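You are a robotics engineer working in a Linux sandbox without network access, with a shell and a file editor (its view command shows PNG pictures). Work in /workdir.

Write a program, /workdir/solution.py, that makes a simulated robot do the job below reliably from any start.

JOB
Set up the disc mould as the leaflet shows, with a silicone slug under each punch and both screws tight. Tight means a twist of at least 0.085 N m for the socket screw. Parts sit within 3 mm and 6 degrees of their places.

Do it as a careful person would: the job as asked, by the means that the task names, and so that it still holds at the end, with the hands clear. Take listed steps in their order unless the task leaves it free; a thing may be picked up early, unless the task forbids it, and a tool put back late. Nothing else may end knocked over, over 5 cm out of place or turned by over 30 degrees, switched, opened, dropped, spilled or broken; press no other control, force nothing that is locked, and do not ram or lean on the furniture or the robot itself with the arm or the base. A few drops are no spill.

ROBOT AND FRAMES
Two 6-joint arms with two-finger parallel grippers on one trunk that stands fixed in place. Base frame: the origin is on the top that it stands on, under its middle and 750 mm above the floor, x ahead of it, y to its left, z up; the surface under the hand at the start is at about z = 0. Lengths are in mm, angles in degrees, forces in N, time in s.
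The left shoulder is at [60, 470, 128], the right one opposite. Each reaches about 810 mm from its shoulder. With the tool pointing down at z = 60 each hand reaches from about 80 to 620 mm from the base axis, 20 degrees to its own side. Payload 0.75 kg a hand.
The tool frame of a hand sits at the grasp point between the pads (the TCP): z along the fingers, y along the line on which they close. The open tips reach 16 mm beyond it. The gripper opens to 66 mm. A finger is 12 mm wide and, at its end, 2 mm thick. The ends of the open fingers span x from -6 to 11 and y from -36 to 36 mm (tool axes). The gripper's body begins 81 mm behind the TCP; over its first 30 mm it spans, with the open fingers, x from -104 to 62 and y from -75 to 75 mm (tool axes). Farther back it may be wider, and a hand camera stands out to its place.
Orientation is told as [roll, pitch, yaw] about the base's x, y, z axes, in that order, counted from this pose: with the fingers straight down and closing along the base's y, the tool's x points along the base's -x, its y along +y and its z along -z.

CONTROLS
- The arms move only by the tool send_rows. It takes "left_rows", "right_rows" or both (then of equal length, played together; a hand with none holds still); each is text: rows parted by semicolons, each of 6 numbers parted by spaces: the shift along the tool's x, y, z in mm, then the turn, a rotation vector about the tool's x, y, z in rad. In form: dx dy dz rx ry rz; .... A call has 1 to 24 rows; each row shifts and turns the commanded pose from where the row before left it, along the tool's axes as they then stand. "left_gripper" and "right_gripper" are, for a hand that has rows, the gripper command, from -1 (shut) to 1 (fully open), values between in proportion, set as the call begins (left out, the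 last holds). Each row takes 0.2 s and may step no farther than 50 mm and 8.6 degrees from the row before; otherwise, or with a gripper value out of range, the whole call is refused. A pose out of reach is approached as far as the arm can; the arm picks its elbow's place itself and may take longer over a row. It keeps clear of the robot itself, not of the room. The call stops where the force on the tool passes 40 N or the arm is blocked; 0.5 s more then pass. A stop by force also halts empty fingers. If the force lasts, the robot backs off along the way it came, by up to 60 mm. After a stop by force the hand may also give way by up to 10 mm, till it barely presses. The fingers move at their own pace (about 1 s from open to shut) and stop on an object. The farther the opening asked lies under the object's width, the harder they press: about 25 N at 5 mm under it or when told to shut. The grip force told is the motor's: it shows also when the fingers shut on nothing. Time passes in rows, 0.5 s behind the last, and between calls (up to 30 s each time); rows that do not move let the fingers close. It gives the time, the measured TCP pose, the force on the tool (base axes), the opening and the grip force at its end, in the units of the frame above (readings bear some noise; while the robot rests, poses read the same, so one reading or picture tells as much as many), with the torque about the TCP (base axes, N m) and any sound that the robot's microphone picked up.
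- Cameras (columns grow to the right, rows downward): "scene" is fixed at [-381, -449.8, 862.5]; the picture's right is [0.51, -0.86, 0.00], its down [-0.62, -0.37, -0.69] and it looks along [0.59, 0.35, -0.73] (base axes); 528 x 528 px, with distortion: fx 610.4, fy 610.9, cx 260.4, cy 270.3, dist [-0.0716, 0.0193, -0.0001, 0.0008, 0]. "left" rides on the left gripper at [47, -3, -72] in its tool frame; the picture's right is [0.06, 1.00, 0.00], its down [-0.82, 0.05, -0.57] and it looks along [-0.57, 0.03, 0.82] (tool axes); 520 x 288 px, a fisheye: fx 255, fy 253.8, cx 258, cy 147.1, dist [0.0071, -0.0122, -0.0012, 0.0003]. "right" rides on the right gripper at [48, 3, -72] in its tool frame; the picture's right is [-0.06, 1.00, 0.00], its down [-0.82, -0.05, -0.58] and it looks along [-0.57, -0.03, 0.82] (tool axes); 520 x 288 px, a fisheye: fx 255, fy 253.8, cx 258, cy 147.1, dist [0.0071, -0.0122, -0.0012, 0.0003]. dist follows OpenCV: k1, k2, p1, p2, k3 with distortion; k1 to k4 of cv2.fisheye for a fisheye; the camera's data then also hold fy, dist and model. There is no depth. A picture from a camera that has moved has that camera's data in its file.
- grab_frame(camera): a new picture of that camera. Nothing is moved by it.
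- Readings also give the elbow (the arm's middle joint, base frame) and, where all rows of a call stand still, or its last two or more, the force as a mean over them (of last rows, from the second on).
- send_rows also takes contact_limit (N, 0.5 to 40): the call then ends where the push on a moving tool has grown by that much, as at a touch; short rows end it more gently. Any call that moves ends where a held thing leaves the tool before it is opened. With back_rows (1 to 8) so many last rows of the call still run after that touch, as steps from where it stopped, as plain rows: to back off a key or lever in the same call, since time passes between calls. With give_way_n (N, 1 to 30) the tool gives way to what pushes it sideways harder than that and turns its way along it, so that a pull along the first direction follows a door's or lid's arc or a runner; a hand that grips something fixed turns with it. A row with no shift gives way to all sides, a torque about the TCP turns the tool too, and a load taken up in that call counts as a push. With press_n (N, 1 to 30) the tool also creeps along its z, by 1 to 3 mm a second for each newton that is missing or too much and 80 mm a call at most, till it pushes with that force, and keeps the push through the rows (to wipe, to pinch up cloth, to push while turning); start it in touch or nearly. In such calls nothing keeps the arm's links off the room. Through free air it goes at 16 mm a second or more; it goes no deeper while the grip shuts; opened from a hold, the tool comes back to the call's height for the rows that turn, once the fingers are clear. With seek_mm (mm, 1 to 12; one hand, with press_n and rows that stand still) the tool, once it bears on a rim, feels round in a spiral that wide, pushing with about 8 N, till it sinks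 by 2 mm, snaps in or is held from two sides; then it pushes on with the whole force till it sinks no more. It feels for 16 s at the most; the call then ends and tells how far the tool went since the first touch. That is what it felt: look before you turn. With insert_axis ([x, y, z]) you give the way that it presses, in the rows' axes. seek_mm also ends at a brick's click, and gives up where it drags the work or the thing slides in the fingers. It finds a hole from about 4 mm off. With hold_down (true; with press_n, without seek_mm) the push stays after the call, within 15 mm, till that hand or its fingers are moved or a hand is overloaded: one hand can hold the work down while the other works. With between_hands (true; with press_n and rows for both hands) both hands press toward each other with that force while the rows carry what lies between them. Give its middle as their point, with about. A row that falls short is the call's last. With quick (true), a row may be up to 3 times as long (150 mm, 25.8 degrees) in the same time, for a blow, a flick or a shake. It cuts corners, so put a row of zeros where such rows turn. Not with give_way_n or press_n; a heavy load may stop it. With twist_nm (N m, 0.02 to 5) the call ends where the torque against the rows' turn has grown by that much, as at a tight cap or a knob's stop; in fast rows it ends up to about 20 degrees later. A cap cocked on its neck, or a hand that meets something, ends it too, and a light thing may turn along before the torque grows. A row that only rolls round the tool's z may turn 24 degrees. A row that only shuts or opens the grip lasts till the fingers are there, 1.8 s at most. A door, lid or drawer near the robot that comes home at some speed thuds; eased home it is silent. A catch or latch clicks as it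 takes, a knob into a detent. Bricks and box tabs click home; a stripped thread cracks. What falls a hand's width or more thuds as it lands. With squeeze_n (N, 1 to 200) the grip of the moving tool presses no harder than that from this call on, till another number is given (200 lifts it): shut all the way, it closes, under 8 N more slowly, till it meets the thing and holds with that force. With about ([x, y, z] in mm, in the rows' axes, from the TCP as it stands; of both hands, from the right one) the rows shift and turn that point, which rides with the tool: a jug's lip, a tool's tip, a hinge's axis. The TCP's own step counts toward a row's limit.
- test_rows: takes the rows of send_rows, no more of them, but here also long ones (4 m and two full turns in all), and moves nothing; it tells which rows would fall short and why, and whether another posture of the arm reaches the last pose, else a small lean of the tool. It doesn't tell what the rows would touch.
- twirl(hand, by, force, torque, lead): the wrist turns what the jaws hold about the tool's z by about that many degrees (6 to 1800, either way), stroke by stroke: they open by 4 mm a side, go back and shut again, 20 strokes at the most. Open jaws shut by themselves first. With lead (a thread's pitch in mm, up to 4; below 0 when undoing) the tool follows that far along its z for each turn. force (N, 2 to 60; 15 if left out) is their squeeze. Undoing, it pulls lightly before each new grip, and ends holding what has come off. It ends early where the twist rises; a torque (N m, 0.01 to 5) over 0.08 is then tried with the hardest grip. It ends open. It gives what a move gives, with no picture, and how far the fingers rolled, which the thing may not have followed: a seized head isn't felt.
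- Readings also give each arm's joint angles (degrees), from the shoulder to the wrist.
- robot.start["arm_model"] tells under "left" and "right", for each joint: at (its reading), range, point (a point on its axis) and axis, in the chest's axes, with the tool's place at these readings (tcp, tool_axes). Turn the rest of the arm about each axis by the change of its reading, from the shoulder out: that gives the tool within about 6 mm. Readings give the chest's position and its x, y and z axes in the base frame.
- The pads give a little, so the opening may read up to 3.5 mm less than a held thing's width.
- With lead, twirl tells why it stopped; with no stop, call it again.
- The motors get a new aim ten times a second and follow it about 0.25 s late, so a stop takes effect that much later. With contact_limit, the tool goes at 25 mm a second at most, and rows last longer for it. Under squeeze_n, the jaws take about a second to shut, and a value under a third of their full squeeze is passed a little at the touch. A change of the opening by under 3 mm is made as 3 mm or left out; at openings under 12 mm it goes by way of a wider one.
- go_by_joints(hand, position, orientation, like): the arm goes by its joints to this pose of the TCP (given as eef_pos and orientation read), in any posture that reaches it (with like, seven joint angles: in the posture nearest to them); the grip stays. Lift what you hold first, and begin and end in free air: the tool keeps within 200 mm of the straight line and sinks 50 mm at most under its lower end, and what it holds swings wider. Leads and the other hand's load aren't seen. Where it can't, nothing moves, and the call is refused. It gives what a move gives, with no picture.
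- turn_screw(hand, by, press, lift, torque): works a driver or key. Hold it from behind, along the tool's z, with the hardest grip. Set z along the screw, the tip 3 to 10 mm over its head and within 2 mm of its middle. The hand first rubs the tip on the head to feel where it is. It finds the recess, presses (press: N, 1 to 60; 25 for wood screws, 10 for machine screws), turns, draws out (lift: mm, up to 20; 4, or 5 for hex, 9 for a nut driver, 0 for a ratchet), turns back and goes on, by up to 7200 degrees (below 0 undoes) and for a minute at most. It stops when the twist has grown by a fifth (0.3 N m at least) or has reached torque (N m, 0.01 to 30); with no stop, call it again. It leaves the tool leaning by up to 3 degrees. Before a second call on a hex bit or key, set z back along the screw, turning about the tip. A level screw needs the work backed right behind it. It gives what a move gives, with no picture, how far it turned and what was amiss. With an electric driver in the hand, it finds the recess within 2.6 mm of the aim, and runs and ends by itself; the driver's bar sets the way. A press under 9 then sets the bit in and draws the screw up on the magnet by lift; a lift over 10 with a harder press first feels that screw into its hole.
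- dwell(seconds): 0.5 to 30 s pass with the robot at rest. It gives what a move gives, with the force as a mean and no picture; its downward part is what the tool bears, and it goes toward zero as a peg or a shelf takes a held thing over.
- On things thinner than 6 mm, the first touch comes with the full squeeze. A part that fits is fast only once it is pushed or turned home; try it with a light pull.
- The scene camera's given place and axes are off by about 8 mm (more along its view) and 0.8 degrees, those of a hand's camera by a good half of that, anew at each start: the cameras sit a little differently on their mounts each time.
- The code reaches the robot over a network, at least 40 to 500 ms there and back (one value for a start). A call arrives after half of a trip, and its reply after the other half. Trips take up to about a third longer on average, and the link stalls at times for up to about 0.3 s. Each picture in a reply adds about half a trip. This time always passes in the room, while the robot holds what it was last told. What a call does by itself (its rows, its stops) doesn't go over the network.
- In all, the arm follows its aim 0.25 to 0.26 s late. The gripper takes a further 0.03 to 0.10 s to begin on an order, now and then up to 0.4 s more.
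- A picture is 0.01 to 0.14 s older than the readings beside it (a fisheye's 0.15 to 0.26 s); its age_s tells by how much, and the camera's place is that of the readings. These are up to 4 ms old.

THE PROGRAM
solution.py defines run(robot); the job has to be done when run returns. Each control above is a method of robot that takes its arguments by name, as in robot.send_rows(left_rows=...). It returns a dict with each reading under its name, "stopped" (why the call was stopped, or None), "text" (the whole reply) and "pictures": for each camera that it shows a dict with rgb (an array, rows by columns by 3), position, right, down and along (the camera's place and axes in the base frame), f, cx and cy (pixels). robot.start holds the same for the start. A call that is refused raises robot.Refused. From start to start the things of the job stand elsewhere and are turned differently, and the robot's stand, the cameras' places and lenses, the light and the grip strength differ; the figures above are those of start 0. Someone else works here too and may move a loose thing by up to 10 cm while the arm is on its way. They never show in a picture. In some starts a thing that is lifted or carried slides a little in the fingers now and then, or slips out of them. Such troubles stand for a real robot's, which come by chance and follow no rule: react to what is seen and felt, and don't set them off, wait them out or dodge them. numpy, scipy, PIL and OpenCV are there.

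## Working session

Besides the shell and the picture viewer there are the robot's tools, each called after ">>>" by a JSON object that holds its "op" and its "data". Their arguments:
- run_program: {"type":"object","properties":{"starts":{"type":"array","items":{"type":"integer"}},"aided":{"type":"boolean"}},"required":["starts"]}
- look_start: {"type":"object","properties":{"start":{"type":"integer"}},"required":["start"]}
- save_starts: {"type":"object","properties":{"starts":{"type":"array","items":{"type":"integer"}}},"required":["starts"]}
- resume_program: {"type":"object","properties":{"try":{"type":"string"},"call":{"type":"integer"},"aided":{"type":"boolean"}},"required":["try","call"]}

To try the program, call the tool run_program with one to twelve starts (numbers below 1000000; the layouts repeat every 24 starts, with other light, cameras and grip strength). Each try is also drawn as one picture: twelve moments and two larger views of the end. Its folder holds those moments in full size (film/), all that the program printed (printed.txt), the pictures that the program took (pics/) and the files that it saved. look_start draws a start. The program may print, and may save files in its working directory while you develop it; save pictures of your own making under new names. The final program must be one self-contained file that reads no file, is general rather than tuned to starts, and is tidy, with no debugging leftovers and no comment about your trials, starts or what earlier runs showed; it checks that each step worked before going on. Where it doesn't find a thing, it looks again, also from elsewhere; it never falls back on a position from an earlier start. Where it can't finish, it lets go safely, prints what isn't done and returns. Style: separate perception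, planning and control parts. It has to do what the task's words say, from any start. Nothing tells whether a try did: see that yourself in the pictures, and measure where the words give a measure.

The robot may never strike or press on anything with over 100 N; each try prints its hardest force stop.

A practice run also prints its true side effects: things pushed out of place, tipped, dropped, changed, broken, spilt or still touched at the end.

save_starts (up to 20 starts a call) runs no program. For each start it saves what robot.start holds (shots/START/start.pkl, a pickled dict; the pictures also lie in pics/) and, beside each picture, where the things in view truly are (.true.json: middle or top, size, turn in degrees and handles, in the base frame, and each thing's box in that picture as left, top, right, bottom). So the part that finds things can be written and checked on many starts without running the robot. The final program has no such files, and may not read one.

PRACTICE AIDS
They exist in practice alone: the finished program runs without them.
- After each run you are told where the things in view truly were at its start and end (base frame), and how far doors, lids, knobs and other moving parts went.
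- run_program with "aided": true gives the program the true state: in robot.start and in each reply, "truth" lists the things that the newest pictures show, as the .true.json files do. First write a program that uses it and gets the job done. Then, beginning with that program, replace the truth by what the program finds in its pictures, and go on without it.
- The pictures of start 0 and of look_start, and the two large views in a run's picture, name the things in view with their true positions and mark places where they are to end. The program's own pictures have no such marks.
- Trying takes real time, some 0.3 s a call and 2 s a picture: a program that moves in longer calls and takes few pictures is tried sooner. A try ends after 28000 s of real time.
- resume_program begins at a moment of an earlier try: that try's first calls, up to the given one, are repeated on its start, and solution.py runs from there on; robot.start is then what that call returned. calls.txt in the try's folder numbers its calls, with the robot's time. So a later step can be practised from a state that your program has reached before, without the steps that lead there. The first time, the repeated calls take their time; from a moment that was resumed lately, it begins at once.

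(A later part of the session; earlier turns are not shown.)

```bash
cd /workdir && cat src/34_grasp.py src/32_plan.py
```

```text
# ======================================================================================================
# Planning: grasps, strokes and views
# ======================================================================================================

@dataclass(frozen=True)
class Handling:
    """How a kind of part is taken. A lean is the fingers' angle against the part's axis, in degrees."""
    side: str              # the hand that is tried first
    grip: float            # how high over the part's foot the pads hold it
    depth: float           # how far the fingertips reach past that
    leans: tuple           # the least and the greatest lean with which it can be set in
    best_lean: float = 0.0
    slack: float = 8.0     # how much wider than the part the fingers open to let go


HANDLING = {
    INSERT: Handling("left", 29.0, 5.0, (-24, 24)),
    RETAINER: Handling("left", 7.5, 4.0, (-24, 24)),
    PRESS_PLATE: Handling("left", 7.5, 4.0, (-24, 24)),
    SCREW: Handling("right", 22.5, 4.0, (-48, 32), slack=16.0),
    SLUG: Handling("right", 8.5, 2.0, (-8, 8)),
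    PUNCH: Handling("right", 20.0, 5.0, (-24, 32), best_lean=8.0),
    PILLAR: Handling("right", 58.0, 5.0, (-48, 32)),
    THERMOMETER: Handling("right", 41.0, 6.0, (-48, 32), best_lean=16.0),
}
WIDEST_OPENING, OPENING_ROOMS = 66.0, (18.0, 9.0)
HOVER, LIFT = 26.0, 42.0
MOST_LEAN = 52.5
SCREW_HOME, SCREW_PITCH, SCREW_GRIP, TURNING_OPENING = 20.0, 1.0, 22.8, 20.0


@dataclass(frozen=True)
class Seat:
    """A part's place in the bolster's frame, with the heights of its foot at the hole's rim and at home."""
    shape: object
    place: tuple
    rim: float
    home: float
    fall: float = 0.0   # how far above home the fingers have to let go

    def at(self, height):
        return flat_pose(*self.place, 0, height)

    def opens_in(self, member):
        """Whether the hole's rim lies in the top of this member of the mould."""
        rim = carry(inv(member.pose), [(*self.place, self.rim)])
        return abs(rim[0, 2] - member.shape.height) < 1 and member.shape.distance(rim)[0] < 1


def sides_for(shape):
    return sorted(SIDES, key=lambda side: side != HANDLING[shape].side)


def depth_of(shape, lean):
    return max(HANDLING[shape].depth, 4.0 * (abs(lean) > 20))


def grip_on(shape, lean):
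    """The tool's pose on a part, in the part's frame, and the part's width between the fingers."""
    height = HANDLING[shape].grip if abs(lean) < 60 else np.mean(max(shape.steps)[1:])
    if isinstance(shape, Block):
        width = shape.width
    else:
        width = 2 * max(radius for radius, low, high in shape.steps if low <= height <= high)
    return tool_at(UP * height, 0, lean) @ pose(UP * depth_of(shape, lean) - PINCH), width


def lean_of(tool_part):
    return np.degrees(np.arctan2(-tool_part[0, 2], -tool_part[2, 2]))


def overhang(shape, tool_part):
    """How far a part reaches up between the fingers."""
    return PINCH[2] - carry(tool_part, shape.skin())[:, 2].min()


def lies(tilt):
    return 45 < tilt < 135


def spins_of(shape, tilt=0.0):
    """The turns about its own axis at which a part that rests at this tilt can be gripped."""
    if isinstance(shape, Block):
        return 0, 180
    return [half + aside for half in (0, 180) for aside in (0, -12, 12, -24, 24)] if lies(tilt) else range(0, 360, 15)


def tilts_of(shape):
    """The tilts at which a part can be put down, the most upright first."""
    return shape.rests if shape in RACKED else (0, *shape.rests)


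@dataclass(frozen=True)
class Grasp:
    part: Thing
    side: str
    lean: float
    spin: float
    opening: float

    def frame(self, part_pose):
        """The part's pose, turned about its axis so that the fingers close along its y."""
        return part_pose @ flat_pose(0, 0, self.spin)

    def tool(self, part_pose):
        """The tool's pose, raised where the fingertips would meet the bench."""
        tool = self.frame(part_pose) @ grip_on(self.part.shape, self.lean)[0]
        lowest = carry(tool, np.vstack(Fingers(self.opening).both([Fingers.TIP_NEAR, Fingers.TIP_FAR])))[:, 2].min()
        return shifted(tool, UP * max(min(part_pose[2, 3], 0) + 0.6 - lowest, 0))

    def shallowness(self, part_pose):
        """What it costs that the bench keeps the fingertips from closing around the part's middle."""
        nominal = self.frame(part_pose) @ grip_on(self.part.shape, self.lean)[0]
        _, aside, lost = carry(inv(self.tool(part_pose)) @ nominal, PINCH) - PINCH
        return np.inf if lost > depth_of(self.part.shape, self.lean) - 0.5 else 4 * abs(aside) + lost ** 2

    def resembles(self, other):
        return (self.part is other.part and self.side == other.side and abs(self.lean - other.lean) < 10
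                and abs(wrap(self.spin - other.spin)) < 35)


def raised(tool, rises):
    return [shifted(tool, UP * rise) for rise in rises]


def drawn_back(tool, distance):
    return tool @ pose(-UP * distance)


def strain(space, tools):
    """How ill a tool pose, and the ones near it that follow, suit the arm; infinite where they will not do."""
    if 180 - tilt_of(tools[0]) > MOST_LEAN or space.arm.margin(space.arm.joints(tools[0])) < 0:
        return np.inf
    postures, gaps = space.postures(tools)
    if gaps.min() < 0.5 or np.abs(postures - postures[0]).max() > 60:
        return np.inf
    _, _, elbow, forearm, pitch, roll = postures[0]
    return (20 / (gaps.min() + 1) + (forearm / 25) ** 2 + abs(roll) / 70 + (max(50 - elbow, 0) / 12) ** 2
            + (max(40 - pitch, 0) / 12) ** 2 + 4 / (1 + min(space.arm.margin(joints) for joints in postures)))


def plan_seating(bench, side, seat, tool_part, width):
    """The strain and the spin of the easiest way to hold a part, which has this pose in the hand, into its seat."""
    handling = HANDLING[seat.shape]
    if not handling.leans[0] - 6 < lean_of(tool_part) < handling.leans[1] + 6:
        return np.inf, None
    space = Space(side, bench.things(), min(width + handling.slack, WIDEST_OPENING))
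    depth, goal = seat.rim - seat.home - seat.fall, bench.mould.pose @ seat.at(seat.home + seat.fall)
    return min((strain(space, raised(goal @ flat_pose(0, 0, spin) @ inv(tool_part), (0, depth + 8, depth + HOVER))), spin)
               for spin in spins_of(seat.shape))


def free_spots(bench, arm, shape):
    """Places on the bench that have room for a part and suit the arm, the best first."""
    spots = np.array([(x, y, 8.0) for x in range(40, 341, 20) for y in range(-360, 361, 20) if np.hypot(x, y) > 140])
    room = np.min([thing.shape.distance(carry(inv(thing.pose), spots))
                   for thing in (*bench.things(), *bench.keys, *MAST)], axis=0)
    costs = (3 * np.maximum(np.abs(norm((arm.shoulder - spots)[:, :2], axis=1) - 345) - 35, 0)
             + 0.1 * norm(spots - bench.mould.place, axis=1)
             - 3 * np.minimum(room, shape.height / 2 + 50 + 50 * isinstance(shape, Block)))
    return spots[np.argsort(costs)[:60:4]]


def rests_at(bench, side, held, spot, tilt):
    """The strains and the poses with which a held part can be put down at a spot, the easiest first."""
    obstacles, opening = bench.things() + bench.keys, min(held.width + HANDLING[held.shape].slack, WIDEST_OPENING)
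    empty, loaded = Space(side, obstacles, opening), Space(side, obstacles, opening, held)
    options = []
    for yaw, spin in itertools.product(range(0, 360, 15), (0, 180) if lies(tilt) else [0]):
        rest = resting(held.shape, spot, yaw, tilt) @ flat_pose(0, 0, spin)
        cost = strain(empty, [rest @ inv(held.pose)])
        if np.isfinite(cost):
            options.append((cost + strain(loaded, raised(rest @ inv(held.pose), (8, HOVER + 8))), rest))
    return sorted((option for option in options if np.isfinite(option[0])), key=first_of)


class Route:
    """Plans how a part gets to its seat: by one grasp if that will do, else by being put down better in between.

    The goal of a grasp is the seat (None), or the tilt at which the part is to be put down.
    """

    def __init__(self, bench, seat, failed=()):
        self.bench, self.seat, self.shape, self.failed = bench, seat, seat.shape, failed
        self.handling = HANDLING[seat.shape]
        self.goals = (None, *tilts_of(seat.shape))
        self.known_costs = {}

    def seating_costs(self, side):
        least, greatest = self.handling.leans
        for lean in range(least, greatest + 1, 8):
            part_tool, width = grip_on(self.shape, lean)
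            yield (abs(lean - self.handling.best_lean) / 6
                   + plan_seating(self.bench, side, self.seat, inv(part_tool), width)[0]), lean

    def resting_costs(self, side, tilt):
        spots = free_spots(self.bench, Arm(side), self.shape)[:2]
        for lean in range(-176, 177, 8):
            if abs(abs(lean) - tilt) < (MOST_LEAN - 4 if self.shape.rests else 41):
                part_tool, width = grip_on(self.shape, lean)
                held = Held(self.shape, inv(part_tool), inv(part_tool), width)
                costs = [cost for spot in spots for cost, _ in rests_at(self.bench, side, held, spot, tilt)]
                yield abs(abs(lean) - tilt) / 12 + min(costs, default=np.inf) / 2, lean

    def lean_costs(self, side, goal):
        """How ill the leans suit a goal, the best first."""
        if (side, goal) not in self.known_costs:
            self.known_costs[side, goal] = sorted(self.seating_costs(side) if goal is None
                                                  else self.resting_costs(side, goal))
        return self.known_costs[side, goal]

    def easiest_grasp(self, parts, side, goal, obstacles, room):
        best = (np.inf, None)
        for (cost, lean), part in itertools.product(self.lean_costs(side, goal), parts):
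            if cost >= best[0]:
                break
            part_pose, (part_tool, width) = self.bench.pose_of(part), grip_on(self.shape, lean)
            opening, back = min(width + room, WIDEST_OPENING), overhang(self.shape, inv(part_tool)) + HOVER
            space = Space(side, self.bench.things(without=part) + obstacles, opening)
            for spin in spins_of(self.shape, tilt_of(part_pose)):
                grasp = Grasp(part, side, lean, spin, opening)
                tool = grasp.tool(part_pose)
                way = raised(tool, (0, LIFT / 2, LIFT)) + [drawn_back(tool, 12), drawn_back(tool, back)]
                total = (cost + grasp.shallowness(part_pose) + 30 * sum(map(grasp.resembles, self.failed))
                         + strain(space, way))
                best = min(best, (total, grasp), key=first_of)
        return best

    def best_grasp(self, parts, goals, obstacles, room):
        """The strain and the grasp for the first of these goals that can be reached."""
        for goal, side in itertools.product(goals, sides_for(self.shape)):
            cost, grasp = self.easiest_grasp(parts, side, goal, obstacles, room)
            if grasp:
                return cost, grasp
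        return np.inf, None

    def grasp(self, parts):
        """The best grasp on any of these parts. It has room around the fingers and keeps off the hex key, if it can."""
        for obstacles, room in itertools.product((self.bench.keys, []), OPENING_ROOMS):
            _, grasp = self.best_grasp(parts, self.goals, obstacles, room)
            if grasp:
                return grasp
        raise Trouble(f"no grasp suits the {self.shape.name}")

    def rest(self, side, held):
        """A pose in which to put down the held part: as upright as may be, and so that the next grasp gets further."""
        for tilt in tilts_of(self.shape):
            further, any_rest = self.goals[:self.goals.index(tilt)], None
            for spot in free_spots(self.bench, Arm(side), self.shape):
                rests = rests_at(self.bench, side, held, spot, tilt)
                options = [(cost / 2 + self.best_grasp([Thing(self.shape, rest)], further, self.bench.keys,
                                                       OPENING_ROOMS[0])[0], rest)
                           for cost, rest in (rests if lies(tilt) or isinstance(self.shape, Block) else rests[:1])]
                cost, rest = min(options, key=first_of, default=(np.inf, None))
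                if np.isfinite(cost):
                    return rest
                any_rest = rest if any_rest is None else any_rest
            if any_rest is not None:
                return any_rest
        raise Trouble(f"there is no place to put the {self.shape.name} down")


def turning_pose(foot, heading):
    """The tool's pose with the fingertips around the head of a screw whose foot is here."""
    return tool_at(foot + UP * SCREW_GRIP, heading) @ pose(-PINCH)


def plan_strokes(obstacles, foot):
    """The arm, and the first and the last heading, of the longest clockwise stroke around a screw."""
    options = []
    for side in SIDES:
        space = Space(side, obstacles, TURNING_OPENING)
        reach = (foot - space.arm.shoulder)[:2]
        headings = np.degrees(np.arctan2(reach[1], reach[0])) + np.arange(-150.0, 151.0, 10.0)
        postures, low = space.postures([turning_pose(foot + 3 * UP, heading) for heading in headings])
        _, high = space.postures([turning_pose(foot + HOVER * UP, heading) for heading in headings])
        for free, run in itertools.groupby(range(len(headings)), lambda k: low[k] > 3.0 and high[k] > 8):
            run = list(run)
            if free and len(run) > 8:
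                spare = max(1, (len(run) - 25) // 2)
                first, last = headings[run[-1 - spare]], headings[run[spare]]
                options.append((first - last - 8 * max(60 - postures[0][2], 0) - norm(reach) / 10, side, first, last))
    if not options:
        raise Trouble("there is no room to turn the screw")
    return max(options)[1:]


PARK = np.array([35.0, -8.0, 100.0, 0.0, 112.0, 0.0])
NEAR_VIEW, FAR_VIEW = np.array([0, -8, 105, 0, 112, 0.0]), np.array([0, 6, 83, 0, 103, 0.0])
SURVEY = {"left": [NEAR_VIEW + WAIST * waist for waist in (35, 62, 87, 112)]
          + [FAR_VIEW + WAIST * waist for waist in (96, 81, 66, 51)],
          "right": [NEAR_VIEW + WAIST * waist for waist in (10, 35, 65, 95)]
          + [FAR_VIEW + WAIST * waist for waist in (90, 74, 58, 42)]}


def bearing_to(arm, place):
    return np.degrees(np.arctan2(place[1] - arm.shoulder[1], place[0] - arm.shoulder[0]))


def views_of(arm, place):
    """Yields, for one side after another, tool poses that show a place on the bench from near by."""
    for aside in (0, -55, 50, -110, 100, 25, -25):
        heading = bearing_to(arm, place) + aside * arm.sign
        ahead = flat_pose(0, 0, heading)[:3, 0]
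        yield [tool_at(place * (1, 1, 0) - back * ahead + height * UP, heading, lean)
               for back, height, lean in ((45, 125, 0), (15, 125, -12), (75, 120, 16), (-15, 135, -24), (40, 175, 0))]


def views_over(arm, point):
    """Tool poses that show a point of the mould from close by: from above, and from both sides."""
    return [tool_at(point + UP * 42, bearing_to(arm, point) + aside, lean) @ pose((0, shift, 0) - PINCH)
            for aside, lean, shift in ((0, -6, 0), (0, 0, 48), (0, 0, -48), (70, -4, 0))]


# ======================================================================================================
# Planning: clearances and paths
# ======================================================================================================

# Balls (x, y, z, radius) that cover the gripper, in the tool's frame; a finger's y counts from the half opening.
FINGER_BALLS = np.array([(0.5, 1, 14.5, 1.8), (6.5, 1, 14.5, 1.8), (-1, 2.5, 8, 3), (7, 2.5, 8, 3), (-3, 4.5, 0, 4.5),
                         (7, 4.5, 0, 4.5), (-5, 7, -10, 7), (8, 7, -10, 7), (-9, 11, -25, 11), (8, 11, -25, 11),
                         (-12, 13, -45, 16), (12, 13, -45, 16), (0, 13, -62, 20)], float)
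BODY_BALLS = np.array([(0, y, -85, 26) for y in (-62, -31, 0, 31, 62)]
                      + [(x, y, z, 30) for x, z in ((-95, -117), (-68, -122)) for y in (-10, 10)]
                      + [(-35, 0, -115, 32), (48, 0, -82, 19), (0, 0, -120, 40), (0, 0, -160, 40), (0, 0, -200, 42)], float)
LINK_RADIUS = 38.0
MOST_OVERHANG = {"left": 150.0, "right": 48.0}


class Space:
    """The room that one hand has among obstacles, with its fingers so far open and perhaps a thing in them."""

    def __init__(self, side, obstacles, opening, held=None):
        self.side, self.arm = side, Arm(side)
        self.obstacles = [*obstacles, *MAST, ARM_FEET[side]]
        fingers = FINGER_BALLS + (0, opening / 2, 0, 0)
        self.balls = np.vstack([fingers, fingers * (1, -1, 1, 1), BODY_BALLS])
        if held is not None:
            skin = carry(held.pose, held.shape.skin())
            self.balls = np.vstack([self.balls, np.c_[skin, np.full(len(skin), 4.0)]])

    def clearance(self, postures):
        """For each posture, the least gap to anything. Past a joint limit it is below zero."""
        centres, limits = [], []
        for joints in postures:
            _, points, tool = self.arm.chain(joints)
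            forearm = points[2] + np.linspace(0, 0.85, 6)[:, None] * (points[4] - points[2])
            centres.append(np.vstack([carry(tool, self.balls[:, :3]), forearm]))
            limits.append(min(5 * self.arm.margin(joints), MOST_OVERHANG[self.side] - self.arm.overhang(joints)))
        centres, radii = np.array(centres), np.r_[self.balls[:, 3], np.full(6, LINK_RADIUS)]
        gaps = centres[..., 2] + np.where(radii > 10, 0, 6)
        flat = centres.reshape(-1, 3)
        for thing in self.obstacles:
            gaps = np.minimum(gaps, thing.shape.distance(carry(inv(thing.pose), flat)).reshape(gaps.shape))
        limits = np.array(limits)
        return np.minimum((gaps - radii).min(1), np.where(limits < 0, limits, np.inf))

    def postures(self, tools):
        """Joints for tool poses, and their clearances; out of reach they are far below zero."""
        postures = [self.arm.joints(tool) for tool in tools]
        reached = [norm(pose_gap(self.arm.tool(joints), tool)[:3]) < 0.5 for joints, tool in zip(postures, tools)]
        return np.array(postures), np.where(reached, self.clearance(postures), -100.0)

    def passable(self, start, end, slack):
        """Whether the way keeps its distance; near its ends, as much as these ends have will do."""
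        count = int(np.abs((end - start) / (3, 3, 3, 8, 6, 10)).max()) + 3
        gaps = self.clearance(np.linspace(start, end, count))
        steps = np.arange(count)
        return np.all(gaps >= np.minimum(slack, np.minimum(gaps[0] + 2 * steps, gaps[-1] + 2 * steps[::-1]) - 1.5))

    def stations(self, start, end):
        """Postures that a path from start to end may go by, the shortest detours first."""
        over = [self.arm.joints(shifted(self.arm.tool(joints), shift + UP * rise))
                for joints in (start, (start + end) / 2, end) for rise in (35, 80, 130)
                for shift in [0 * UP, *ring(0, 0, 0, 0.8 * rise, 6)[0]]]
        high = [np.array([waist, shoulder, elbow, 0, pitch, roll])
                for waist in (start[0], (start[0] + end[0]) / 2, end[0], 40, 65)
                for shoulder, elbow, pitch in ((-8, 100, 105), (-8, 85, 110), (5, 85, 100))
                for roll in (start[5], (start[5] + end[5]) / 2, end[5])]
        options = np.array(over + high)
        options = options[self.clearance(options) > 20]
        return sorted(options, key=lambda via: effort(start, via) + effort(via, end))

    def path(self, start, end):
        """Stations in joint space after the start."""
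        for slack in (20.0, 8.0):
            if self.passable(start, end, slack):
                return [end]
            stations = self.stations(start, end)
            outward, inward = [], []
            for via in stations:
                leaves, arrives = self.passable(start, via, slack), self.passable(via, end, slack)
                if leaves and arrives:
                    return [via, end]
                outward += [via] * bool(leaves)
                inward += [via] * bool(arrives)
            for first, second in sorted(itertools.product(outward[:12], inward[:12]), key=lambda pair: effort(*pair)):
                if self.passable(first, second, slack):
                    return [first, second, end]
        raise Trouble(f"the {self.side} arm finds no free way")


def effort(start, end):
    return norm((end - start) * (1, 1, 1, 0.4, 0.5, 0.15))
```

```bash
cd /workdir && cat src/10_shapes.py src/20_picture.py
```

```text
# ======================================================================================================
# Shapes
# ======================================================================================================

def ring(x, y, z, radius, count):
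    """Points and tangents of a level circle."""
    angle = (np.arange(count) + 0.5) * 2 * np.pi / count
    cos, sin, one = np.cos(angle), np.sin(angle), np.ones(count)
    return np.c_[x + radius * cos, y + radius * sin, z * one], np.c_[-sin, cos, 0 * one]


def line(start, end, count):
    """Points and tangents of a straight edge."""
    start, span = np.array(start, float), np.subtract(end, start, dtype=float)
    share = (np.arange(count) + 0.5) / count
    return start + share[:, None] * span, np.tile(span / norm(span), (count, 1))


def join(curves):
    return np.vstack([c[0] for c in curves]), np.vstack([c[1] for c in curves])


def sight_span(start, end, low, high):
    """The shares of sight lines, from start to end, between which one coordinate lies within low..high."""
    run = np.where(np.abs(end - start) < 1e-9, 1e-9, end - start)
    a, b = (low - start) / run, (high - start) / run
    return np.minimum(a, b), np.maximum(a, b)


@dataclass(frozen=True)
class Round:
    """A turned part, standing on z = 0: cylinders (radius, from z, to z), and the radius of a bore in its top.

    Its rests are the tilts at which it may lie once it has fallen over.
    """
    name: str
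    colour: str
    steps: tuple
    bore: float = 0.0
    rests: tuple = ()

    @property
    def height(self):
        return self.steps[-1][2]

    @property
    def radius(self):
        return max(step[0] for step in self.steps)

    def top_edges(self):
        radii = [r for r in (self.steps[-1][0], self.bore) if r]
        return join([ring(0, 0, self.height, r, 24) for r in radii])

    def edges(self, eye):
        """The edges that an eye at this place of the part's frame can see."""
        curves = [ring(0, 0, self.height, self.bore, 36)] if self.bore else []
        bearing, distance = np.arctan2(eye[1], eye[0]), norm(eye[:2])
        for radius, low, high in self.steps:
            count = int(np.clip(4 * radius, 20, 48))
            curves += [ring(0, 0, low, radius, count), ring(0, 0, high, radius, count)]
            if distance > 1.3 * radius:
                for angle in bearing + np.arccos(radius / distance) * np.array([-1, 1]):
                    x, y = radius * np.cos(angle), radius * np.sin(angle)
                    curves.append(line((x, y, low), (x, y, high), int(np.clip((high - low) / 2.5, 2, 30))))
        points, tangents = join(curves)
        seen = ~self.hides(points, eye, -0.05)
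        return points[seen], tangents[seen]

    def hides(self, points, eye, swell):
        hidden = np.zeros(len(points), bool)
        run = (eye - points)[:, :2]
        nearest = -(points[:, :2] * run).sum(1) / ((run ** 2).sum(1) + 1e-9)
        for radius, low, high in self.steps:
            first, last = sight_span(points[:, 2], eye[2], low - swell, high + swell)
            first, last = np.maximum(first, 0), np.minimum(last, 1)
            share = np.clip(nearest, first, np.maximum(first, last))
            hidden |= (first < last) & (norm(points[:, :2] + share[:, None] * run, axis=1) < radius + swell)
        return hidden

    def face(self):
        """Points of the top face."""
        outer = self.steps[-1][0]
        radii = [(outer + self.bore) / 2] if self.bore else [0.3 * outer, 0.65 * outer]
        return join([ring(0, 0, self.height, r, 16) for r in radii])[0]

    def surround(self, margin):
        """Points of the ground around it."""
        return ring(0, 0, 0, self.radius + margin, 24)[0]

    def skin(self):
        """Points all over it."""
        return np.vstack([ring(0, 0, z, r, 8)[0] for r, low, high in self.steps
                          for z in np.linspace(low, high, int((high - low) / 15) + 2)])

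    def distance(self, points):
        out = norm(points[:, :2], axis=1)
        return np.min([np.hypot(np.maximum(out - r, 0), np.maximum(np.maximum(low - points[:, 2], points[:, 2] - high), 0))
                       for r, low, high in self.steps], axis=0)


@dataclass(frozen=True)
class Block:
    """A flat part, lying on z = 0 about its middle, with holes (x, y, radius) in its top."""
    name: str
    colour: str
    length: float
    width: float
    height: float
    holes: tuple = ()
    rests = ()

    def corners(self, z, margin=0.0):
        x, y = self.length / 2 + margin, self.width / 2 + margin
        return np.array([(x, y, z), (-x, y, z), (-x, -y, z), (x, -y, z)])

    def rim(self, z, spacing, margin=0.0):
        corners = self.corners(z, margin)
        return [line(a, b, int(norm(b - a) / spacing) + 1) for a, b in zip(corners, np.roll(corners, -1, 0))]

    def top_edges(self):
        return join(self.rim(self.height, 8) + [ring(x, y, self.height, r, 16) for x, y, r in self.holes if r > 5])

    def edges(self, eye):
        return join(self.rim(self.height, 3.5)
                    + [ring(x, y, self.height, r, int(np.clip(3.5 * r, 12, 40))) for x, y, r in self.holes])

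    def hides(self, points, eye, swell):
        half = np.array([self.length, self.width, self.height]) / 2
        middle = UP * half
        first, last = sight_span(points, eye, middle - half - swell, middle + half + swell)
        return np.maximum(first.max(1), 0) < np.minimum(last.min(1), 1)

    def face(self):
        x, y = np.meshgrid(np.linspace(-0.46, 0.46, 13) * self.length, np.linspace(-0.38, 0.38, 4) * self.width)
        points = np.c_[x.ravel(), y.ravel(), np.full(x.size, self.height)]
        for x, y, radius in self.holes:
            points = points[norm(points[:, :2] - (x, y), axis=1) > radius + 2]
        return points

    def surround(self, margin):
        return join(self.rim(0, 15, margin))[0]

    def skin(self):
        return join(self.rim(0, 20) + self.rim(self.height, 20) + [(self.corners(0), self.corners(0))])[0]

    def distance(self, points):
        half = np.array([self.length, self.width, self.height]) / 2
        return norm(np.maximum(np.abs(points - UP * half) - half, 0), axis=1)


@dataclass(frozen=True)
class Stack:
    """Things that are put together and seen as one."""
    members: tuple

    def edges(self, eye):
        curves = []
        for member in self.members:
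            points, tangents = member.shape.edges(carry(inv(member.pose), eye))
            points, tangents = carry(member.pose, points), tangents @ member.pose[:3, :3].T
            seen = ~hidden_by([other for other in self.members if other is not member], points, eye)
            curves.append((points[seen], tangents[seen]))
        return join(curves)


def hidden_by(things, points, eye, swell=0.7):
    hidden = np.zeros(len(points), bool)
    for thing in things:
        own = inv(thing.pose)
        hidden |= thing.shape.hides(carry(own, points), carry(own, eye), swell)
    return hidden


def holes(places, radius, shift=0.0):
    return tuple((x + shift, y, radius) for x, y in places)


# Places in the bolster's frame; its x runs toward the thermometer's end.
POCKETS = ((-48.0, 0.0), (-12.0, 0.0), (24.0, 0.0))
SCREW_HOLES = ((-80.0, -13.0), (56.0, 13.0))
PILLAR_HOLES = ((-80.0, 13.0), (56.0, -13.0))
THERMOMETER_HOLE = (88.0, 0.0)
PLATE_MIDDLE = (-12.0, 0.0)

BOLSTER = Block("bolster", "steel", 200.0, 66.0, 28.0, holes(POCKETS, 15.2) + holes(PILLAR_HOLES, 6.1)
                + holes(SCREW_HOLES, 2.6) + holes([THERMOMETER_HOLE], 3.0))
RETAINER = Block("retainer plate", "red", 160.0, 50.0, 12.0, holes(POCKETS, 12.9, 12) + holes(PILLAR_HOLES, 6.6, 12)
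                 + holes(SCREW_HOLES, 3.4, 12))
PRESS_PLATE = Block("press plate", "blue", 160.0, 50.0, 12.0, holes(PILLAR_HOLES, 6.8, 12))
RACK = Block("rack", "beige", 240.0, 40.0, 26.0)
INSERT = Round("insert", "steel", ((14.75, 0.0, 18.3), (12.25, 18.3, 39.6)), bore=9.0, rests=(90, 180))
SLUG = Round("slug", "white", ((8.3, 1.0, 10.3),), rests=(90,))
PUNCH = Round("punch", "brass", ((8.4, 0.0, 16.0), (11.95, 16.0, 26.7)), rests=(76, 180))
SCREW = Round("screw", "black", ((2.5, 0.0, 19.0), (4.65, 19.0, 26.0)), rests=(83, 180))
PILLAR = Round("pillar", "steel", ((5.85, 0.0, 79.3),), rests=(90,))
THERMOMETER = Round("thermometer", "white", ((2.9, 0.0, 37.5), (14.6, 37.5, 46.5)), rests=(73, 90, 180))
KEY_STAND = Block("key's stand", "beige", 60.0, 45.0, 18.0)
KEY_ROOM = Block("hex key", "black", 130.0, 50.0, 23.0)
RACK_SLOTS = ((SCREW, -99.5, 13.0), (SCREW, -57.5, 13.0), (PILLAR, -10.0, 4.0), (PILLAR, 40.0, 4.0),
              (THERMOMETER, 98.0, 4.0))
RACKED = (SCREW, PILLAR, THERMOMETER)
BORE_BOTTOM, SLUG_THICKNESS, SLUG_TOP_RADIUS = 20.0, 11.0, 7.6
LEAFLET_WIDTH, LEAFLET_HEIGHT, LEAFLET_LEAN = 400.0, 300.0, 22.0

# The point of the tool, between the fingertips, at which parts are gripped.
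PINCH = np.array([3.0, 0.0, 15.5])


class Fingers:
    """The fingers in the tool's frame. Their y is counted outward from the half opening."""

    TIP_NEAR = np.array([8.47, 0.22, 16.7])
    TIP_FAR = np.array([-1.52, -0.09, 15.76])
    ROOT_FAR = np.array([-21.83, 5.59, -40.0])
    BACK_NEAR = np.array([17.15, 22.87, -30.0])

    def __init__(self, opening):
        self.opening = opening

    def both(self, points):
        return [np.multiply(points, (1, side, 1)) + (0, side * self.opening / 2, 0) for side in (-1, 1)]

    def edges(self, eye):
        curves = []
        for near, far, root, back in self.both([self.TIP_NEAR, self.TIP_FAR, self.ROOT_FAR, self.BACK_NEAR]):
            curves += [line(0.85 * near + 0.15 * far, 0.15 * near + 0.85 * far, 8), line(far, root, 30),
                       line(near, 0.4 * near + 0.6 * back, 24)]
        return join(curves)

    def outlines(self):
        """For each finger, its outline from the back over the tip to the root."""
        near, far, root, back = self.TIP_NEAR, self.TIP_FAR, self.ROOT_FAR, self.BACK_NEAR
        return self.both([back, (back + near) / 2, near, far, (far + root) / 2, root, 1.3 * root - 0.3 * far])


@dataclass(eq=False)
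class Thing:
    """A shape at a pose."""
    shape: object
    pose: np.ndarray

    @property
    def place(self):
        return self.pose[:3, 3]

    @property
    def middle(self):
        return carry(self.pose, UP * self.shape.height / 2)

    @property
    def fallen(self):
        return tilt_of(self.pose) > 45

    def seen_from(self, frame):
        return Thing(self.shape, inv(frame) @ self.pose)


def tilted(shape, middle, yaw, tilt):
    """The pose of a part with its middle at this place, and its top tilted toward this yaw."""
    return flat_pose(*middle[:2], yaw, middle[2]) @ pose(rotation=turn((0, np.radians(tilt), 0))) @ pose(-UP * shape.height / 2)


def resting(shape, place, yaw, tilt):
    """The pose of a part that rests on the bench with its middle over this place."""
    if not tilt:
        return flat_pose(*place[:2], yaw)
    sunk = tilted(shape, (*place[:2], 0), yaw, tilt)
    return shifted(sunk, -UP * carry(sunk, [(r, 0, z) for r, low, high in shape.steps for z in (low, high)])[:, 2].min())


def nearest_rest(shape, matrix):
    return min((0, *shape.rests), key=lambda rest: abs(rest - tilt_of(matrix)))


def yaw_at(shape, matrix, tilt):
    """The way in which a part points at this tilt. A turned part that stands has no yaw."""
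    if isinstance(shape, Block):
        return yaw_of(matrix)
    return np.degrees(np.arctan2(matrix[1, 2], matrix[0, 2])) if tilt % 180 else 0.0


def is_propped(shape, matrix):
    """Whether a part could not rest at this tilt on a level."""
    return abs(nearest_rest(shape, matrix) - tilt_of(matrix)) > 10


def at_rest(shape, matrix):
    """The pose with its tilt set right, unless the part is propped."""
    propped = is_propped(shape, matrix)
    if propped and isinstance(shape, Block):
        return matrix
    tilt = tilt_of(matrix) if propped else nearest_rest(shape, matrix)
    return tilted(shape, Thing(shape, matrix).middle, yaw_at(shape, matrix, tilt), tilt)


def on_bench(shape, matrix):
    """The nearest pose in which a part rests on the bench."""
    tilt = nearest_rest(shape, matrix)
    return resting(shape, Thing(shape, matrix).middle, yaw_at(shape, matrix, tilt), tilt)


MAST = (Thing(Round("mast", "grey", ((51.0, 0.0, 42.0), (37.0, 42.0, 102.0))), pose()),
        Thing(Round("pole", "grey", ((21.0, 0.0, 600.0),)), pose((-3, 0, 95), turn((0, np.radians(-18), 0)))))
ARM_FOOT = Round("arm's foot", "black", ((108.0, 0.0, 72.0), (50.0, 72.0, 150.0)))
ARM_FEET = {"left": Thing(ARM_FOOT, pose((60, 470, 0))), "right": Thing(ARM_FOOT, pose((60, -470, 0)))}


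# ======================================================================================================
# Perception: pictures, and shapes fitted to their edges
# ======================================================================================================

class Picture:
    """A picture of a hand camera, with the arm's joints and the fingers' opening at that moment."""

    def __init__(self, data, side, joints, opening):
        self.side, self.joints, self.opening = side, joints, opening
        self.focal = np.array([data["f"], data["fy"]])
        self.centre = np.array([data["cx"], data["cy"]])
        self.distortion = np.asarray(data["dist"], float)
        self.rgb = cv2.GaussianBlur(np.asarray(data["rgb"], np.float32), (0, 0), 0.7)
        rows, columns = self.rgb.shape[:2]
        self.lens = np.zeros((rows, columns), np.uint8)
        cv2.circle(self.lens, (columns // 2, rows // 2), columns // 2 - 4, 1, -1)
        self.lens[:3] = self.lens[-3:] = 0
        self.clear = self.lens

    def bend(self, angle):
        k, square = self.distortion, angle ** 2
        return 1 + square * (k[0] + square * (k[1] + square * (k[2] + square * k[3])))

    def project(self, points):
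        out = np.hypot(points[..., 0], points[..., 1]) + 1e-9
        angle = np.minimum(np.arctan2(out, points[..., 2]), 1.6)
        return self.centre + self.focal * points[..., :2] * (angle * self.bend(angle) / out)[..., None]

    def rays(self, pixels):
        flat = (pixels - self.centre) / self.focal
        bent = norm(flat, axis=-1, keepdims=True) + 1e-9
        angle = bent
        for _ in range(5):
            angle = bent / self.bend(angle)
        return np.concatenate([flat / bent * np.sin(angle), np.cos(angle)], axis=-1)

    def mask_fingers(self, tool_camera):
        covered = np.zeros_like(self.lens)
        rows, columns = covered.shape
        for outline, edge in zip(Fingers(self.opening).outlines(), (-40, columns + 40)):
            pixels = self.project(carry(inv(tool_camera), outline))
            knuckle = pixels[0, 1] - 14
            pixels = np.r_[pixels, [(edge, rows + 100), (edge, knuckle), (pixels[0, 0], knuckle)]]
            cv2.fillPoly(covered, [np.round(pixels).astype(np.int32)], 1)
        self.clear = self.lens * (cv2.dilate(covered, np.ones((5, 5))) == 0)

    def shows(self, pixels):
        column, row = np.round(pixels[..., 0]).astype(int), np.round(pixels[..., 1]).astype(int)
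        rows, columns = self.clear.shape
        return self.clear[np.clip(row, 0, rows - 1), np.clip(column, 0, columns - 1)] > 0

    def sample(self, pixels, image=None):
        """Values at pixels, which come as rows of points."""
        pixels = np.asarray(pixels, np.float32)
        return cv2.remap(self.rgb if image is None else image, pixels[..., 0], pixels[..., 1], cv2.INTER_CUBIC,
                         borderMode=cv2.BORDER_REPLICATE)

    def edges_across(self, pixels, normals, reach, keep=3):
        """Offsets along the normals, and strengths (0 to 1), of the strongest edges near each pixel."""
        offsets = np.arange(-np.ceil(reach) - 1, np.ceil(reach) + 1.01, 0.5)
        tangents = normals[:, ::-1] * (1, -1)
        profile = np.mean([self.sample((pixels + side * tangents)[:, None] + offsets[:, None] * normals[:, None])
                           for side in (-1, 0, 1)], axis=0)
        slope = norm(profile[:, 2:] - profile[:, :-2], axis=2)
        before, here, after = slope[:, :-2], slope[:, 1:-1], slope[:, 2:]
        peaks = np.where((here > before) & (here >= after), here, 0)
        within = np.clip(0.5 * (before - after) / np.minimum(before - 2 * here + after, -1e-6), -0.5, 0.5)
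        best = np.argsort(-peaks, axis=1)[:, :keep]
        strength = np.take_along_axis(peaks, best, 1) ** 2
        return offsets[2:-2][best] + 0.5 * np.take_along_axis(within, best, 1), strength / (strength + 7.0 ** 2)


@dataclass
class Fit:
    """A part's pose, how well its edges match and what share of them is seen.

    The information is that of a small step in the part's own frame.
    """
    pose: np.ndarray
    score: float = 0.0
    seen: float = 0.0
    information: np.ndarray = field(default_factory=lambda: np.zeros((6, 6)))
    points: int = 0

    @property
    def support(self):
        """How many more edge points match than would by chance."""
        return self.points * (self.score - 0.45)


def spread(shift, degrees):
    """The covariance of a small step, from standard deviations."""
    return np.diag(np.r_[np.broadcast_to(shift, 3), np.radians(np.broadcast_to(degrees, 3))] ** 2)


def adjoint(a_b):
    """Maps a small step in frame b to the same motion as a step in frame a."""
    rotation = a_b[:3, :3]
    return np.block([[rotation, np.cross(a_b[:3, 3], rotation.T).T], [np.zeros((3, 3)), rotation]])


def spread_in(a_b, covariance):
    """A covariance given in frame b, seen in frame a."""
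    return adjoint(a_b) @ covariance @ adjoint(a_b).T


def pixels_and_normals(picture, camera_part, points, tangents):
    pixels = picture.project(carry(camera_part, points))
    along = picture.project(carry(camera_part, points + 0.1 * tangents)) - pixels
    return pixels, along[:, ::-1] * (1, -1) / (norm(along, axis=1, keepdims=True) + 1e-12)


def visible_edges(picture, shape, camera_part, blockers):
    """The shape's edge points that the picture shows, their pixels and normals, and their share of all its edges."""
    points, tangents = shape.edges(inv(camera_part)[:3, 3])
    pixels, normals = pixels_and_normals(picture, camera_part, points, tangents)
    seen = picture.shows(pixels) & ~hidden_by(blockers, carry(camera_part, points), np.zeros(3))
    return points[seen], pixels[seen], normals[seen], seen.sum() / max(len(seen), 1)


COARSE = (7.0, 5.0, 3.5, 2.2, 1.4, 1.0, 0.8)
FINE = (3.0, 2.0, 1.3, 0.9, 0.8)


@dataclass
class View:
    """A picture with its camera's pose in some frame. Blockers are things in the camera's frame that hide edges."""
    picture: Picture
    camera: np.ndarray
    blockers: list


class Edges:
    """The edges that a view shows within about a width, in pixels, of those of a shape at a pose."""

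    NUDGES = np.array([0.01] * 3 + [1e-4] * 3)

    def __init__(self, view, shape, at, width):
        self.picture, self.frame, self.width = view.picture, inv(view.camera), width
        self.points, self.pixels, self.normals, self.seen = visible_edges(self.picture, shape, self.frame @ at, view.blockers)
        self.usable = len(self.points) >= 10
        if self.usable:
            self.offsets, self.strength = self.picture.edges_across(self.pixels, self.normals, max(3.0, 2 * width))
            self.slopes = np.stack([self.slide(at @ step_pose(step)) for step in np.diag(self.NUDGES)], 1) / self.NUDGES

    def slide(self, at):
        return ((self.picture.project(carry(self.frame @ at, self.points)) - self.pixels) * self.normals).sum(1)

    def pull(self, at):
        """The information and the pull that these edges have on a step from this pose."""
        misses = self.offsets - self.slide(at)[:, None]
        weights = self.strength * np.exp(-0.5 * (misses / self.width) ** 2)
        weights /= (weights.sum(1, keepdims=True) + 0.15) * (1.5 * self.width) ** 2
        return self.slopes.T @ (self.slopes * weights.sum(1)[:, None]), self.slopes.T @ (weights * misses).sum(1)

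    def matches(self, at):
        return (self.strength * np.exp(-0.5 * (self.offsets - self.slide(at)[:, None]) ** 2)).max(1)


def fit_views(views, shape, guess, covariance, widths=FINE, start=None):
    """Moves a shape from its guessed pose until its edges lie on those of the views, searching ever more narrowly.

    The covariance tells how far the guess may be off.
    """
    current, prior = guess if start is None else start, inv(covariance)
    for width in widths:
        found = [edges for edges in (Edges(view, shape, current, width) for view in views) if edges.usable]
        if not found:
            return Fit(current)
        for _ in range(3):
            information, pull = map(sum, zip(*(edges.pull(current) for edges in found)))
            pull = pull - prior @ step_of(inv(guess) @ current)
            current = current @ step_pose(np.linalg.solve(information + prior, pull))
    matches = np.hstack([edges.matches(current) for edges in found])
    return Fit(current, matches.mean(), sum(edges.seen for edges in found), information, len(matches))


def fit_shape(picture, shape, guess, covariance, widths=FINE, blockers=(), start=None):
    """A fit to one picture, in its camera's frame."""
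    return fit_views([View(picture, pose(), blockers)], shape, guess, covariance, widths, start)


def fit_around(picture, shape, guess, covariance, offsets, widths=FINE, blockers=()):
    """The best fit among those that start from these offsets of the guess, given in the part's frame."""
    fits = [fit_shape(picture, shape, guess, covariance, widths, blockers, guess @ offset) for offset in offsets]
    return max(fits, key=lambda fit: fit.score * min(fit.seen, 0.5))


def star(radius, count=6):
    """No shift, and shifts of this length in all level directions."""
    return [pose()] + [pose(shift) for shift in ring(0, 0, 0, radius, count)[0]]


def fit_resting(picture, camera, thing, covariance, offsets, widths, blockers, shape=None):
    """Fits a thing of the base frame. Covariance and offsets are given in level axes at its middle."""
    level = inv(thing.pose) @ pose(thing.middle)
    return fit_around(picture, shape or thing.shape, inv(camera) @ thing.pose, spread_in(level, covariance),
                      [level @ offset @ inv(level) for offset in offsets], widths, blockers)
```

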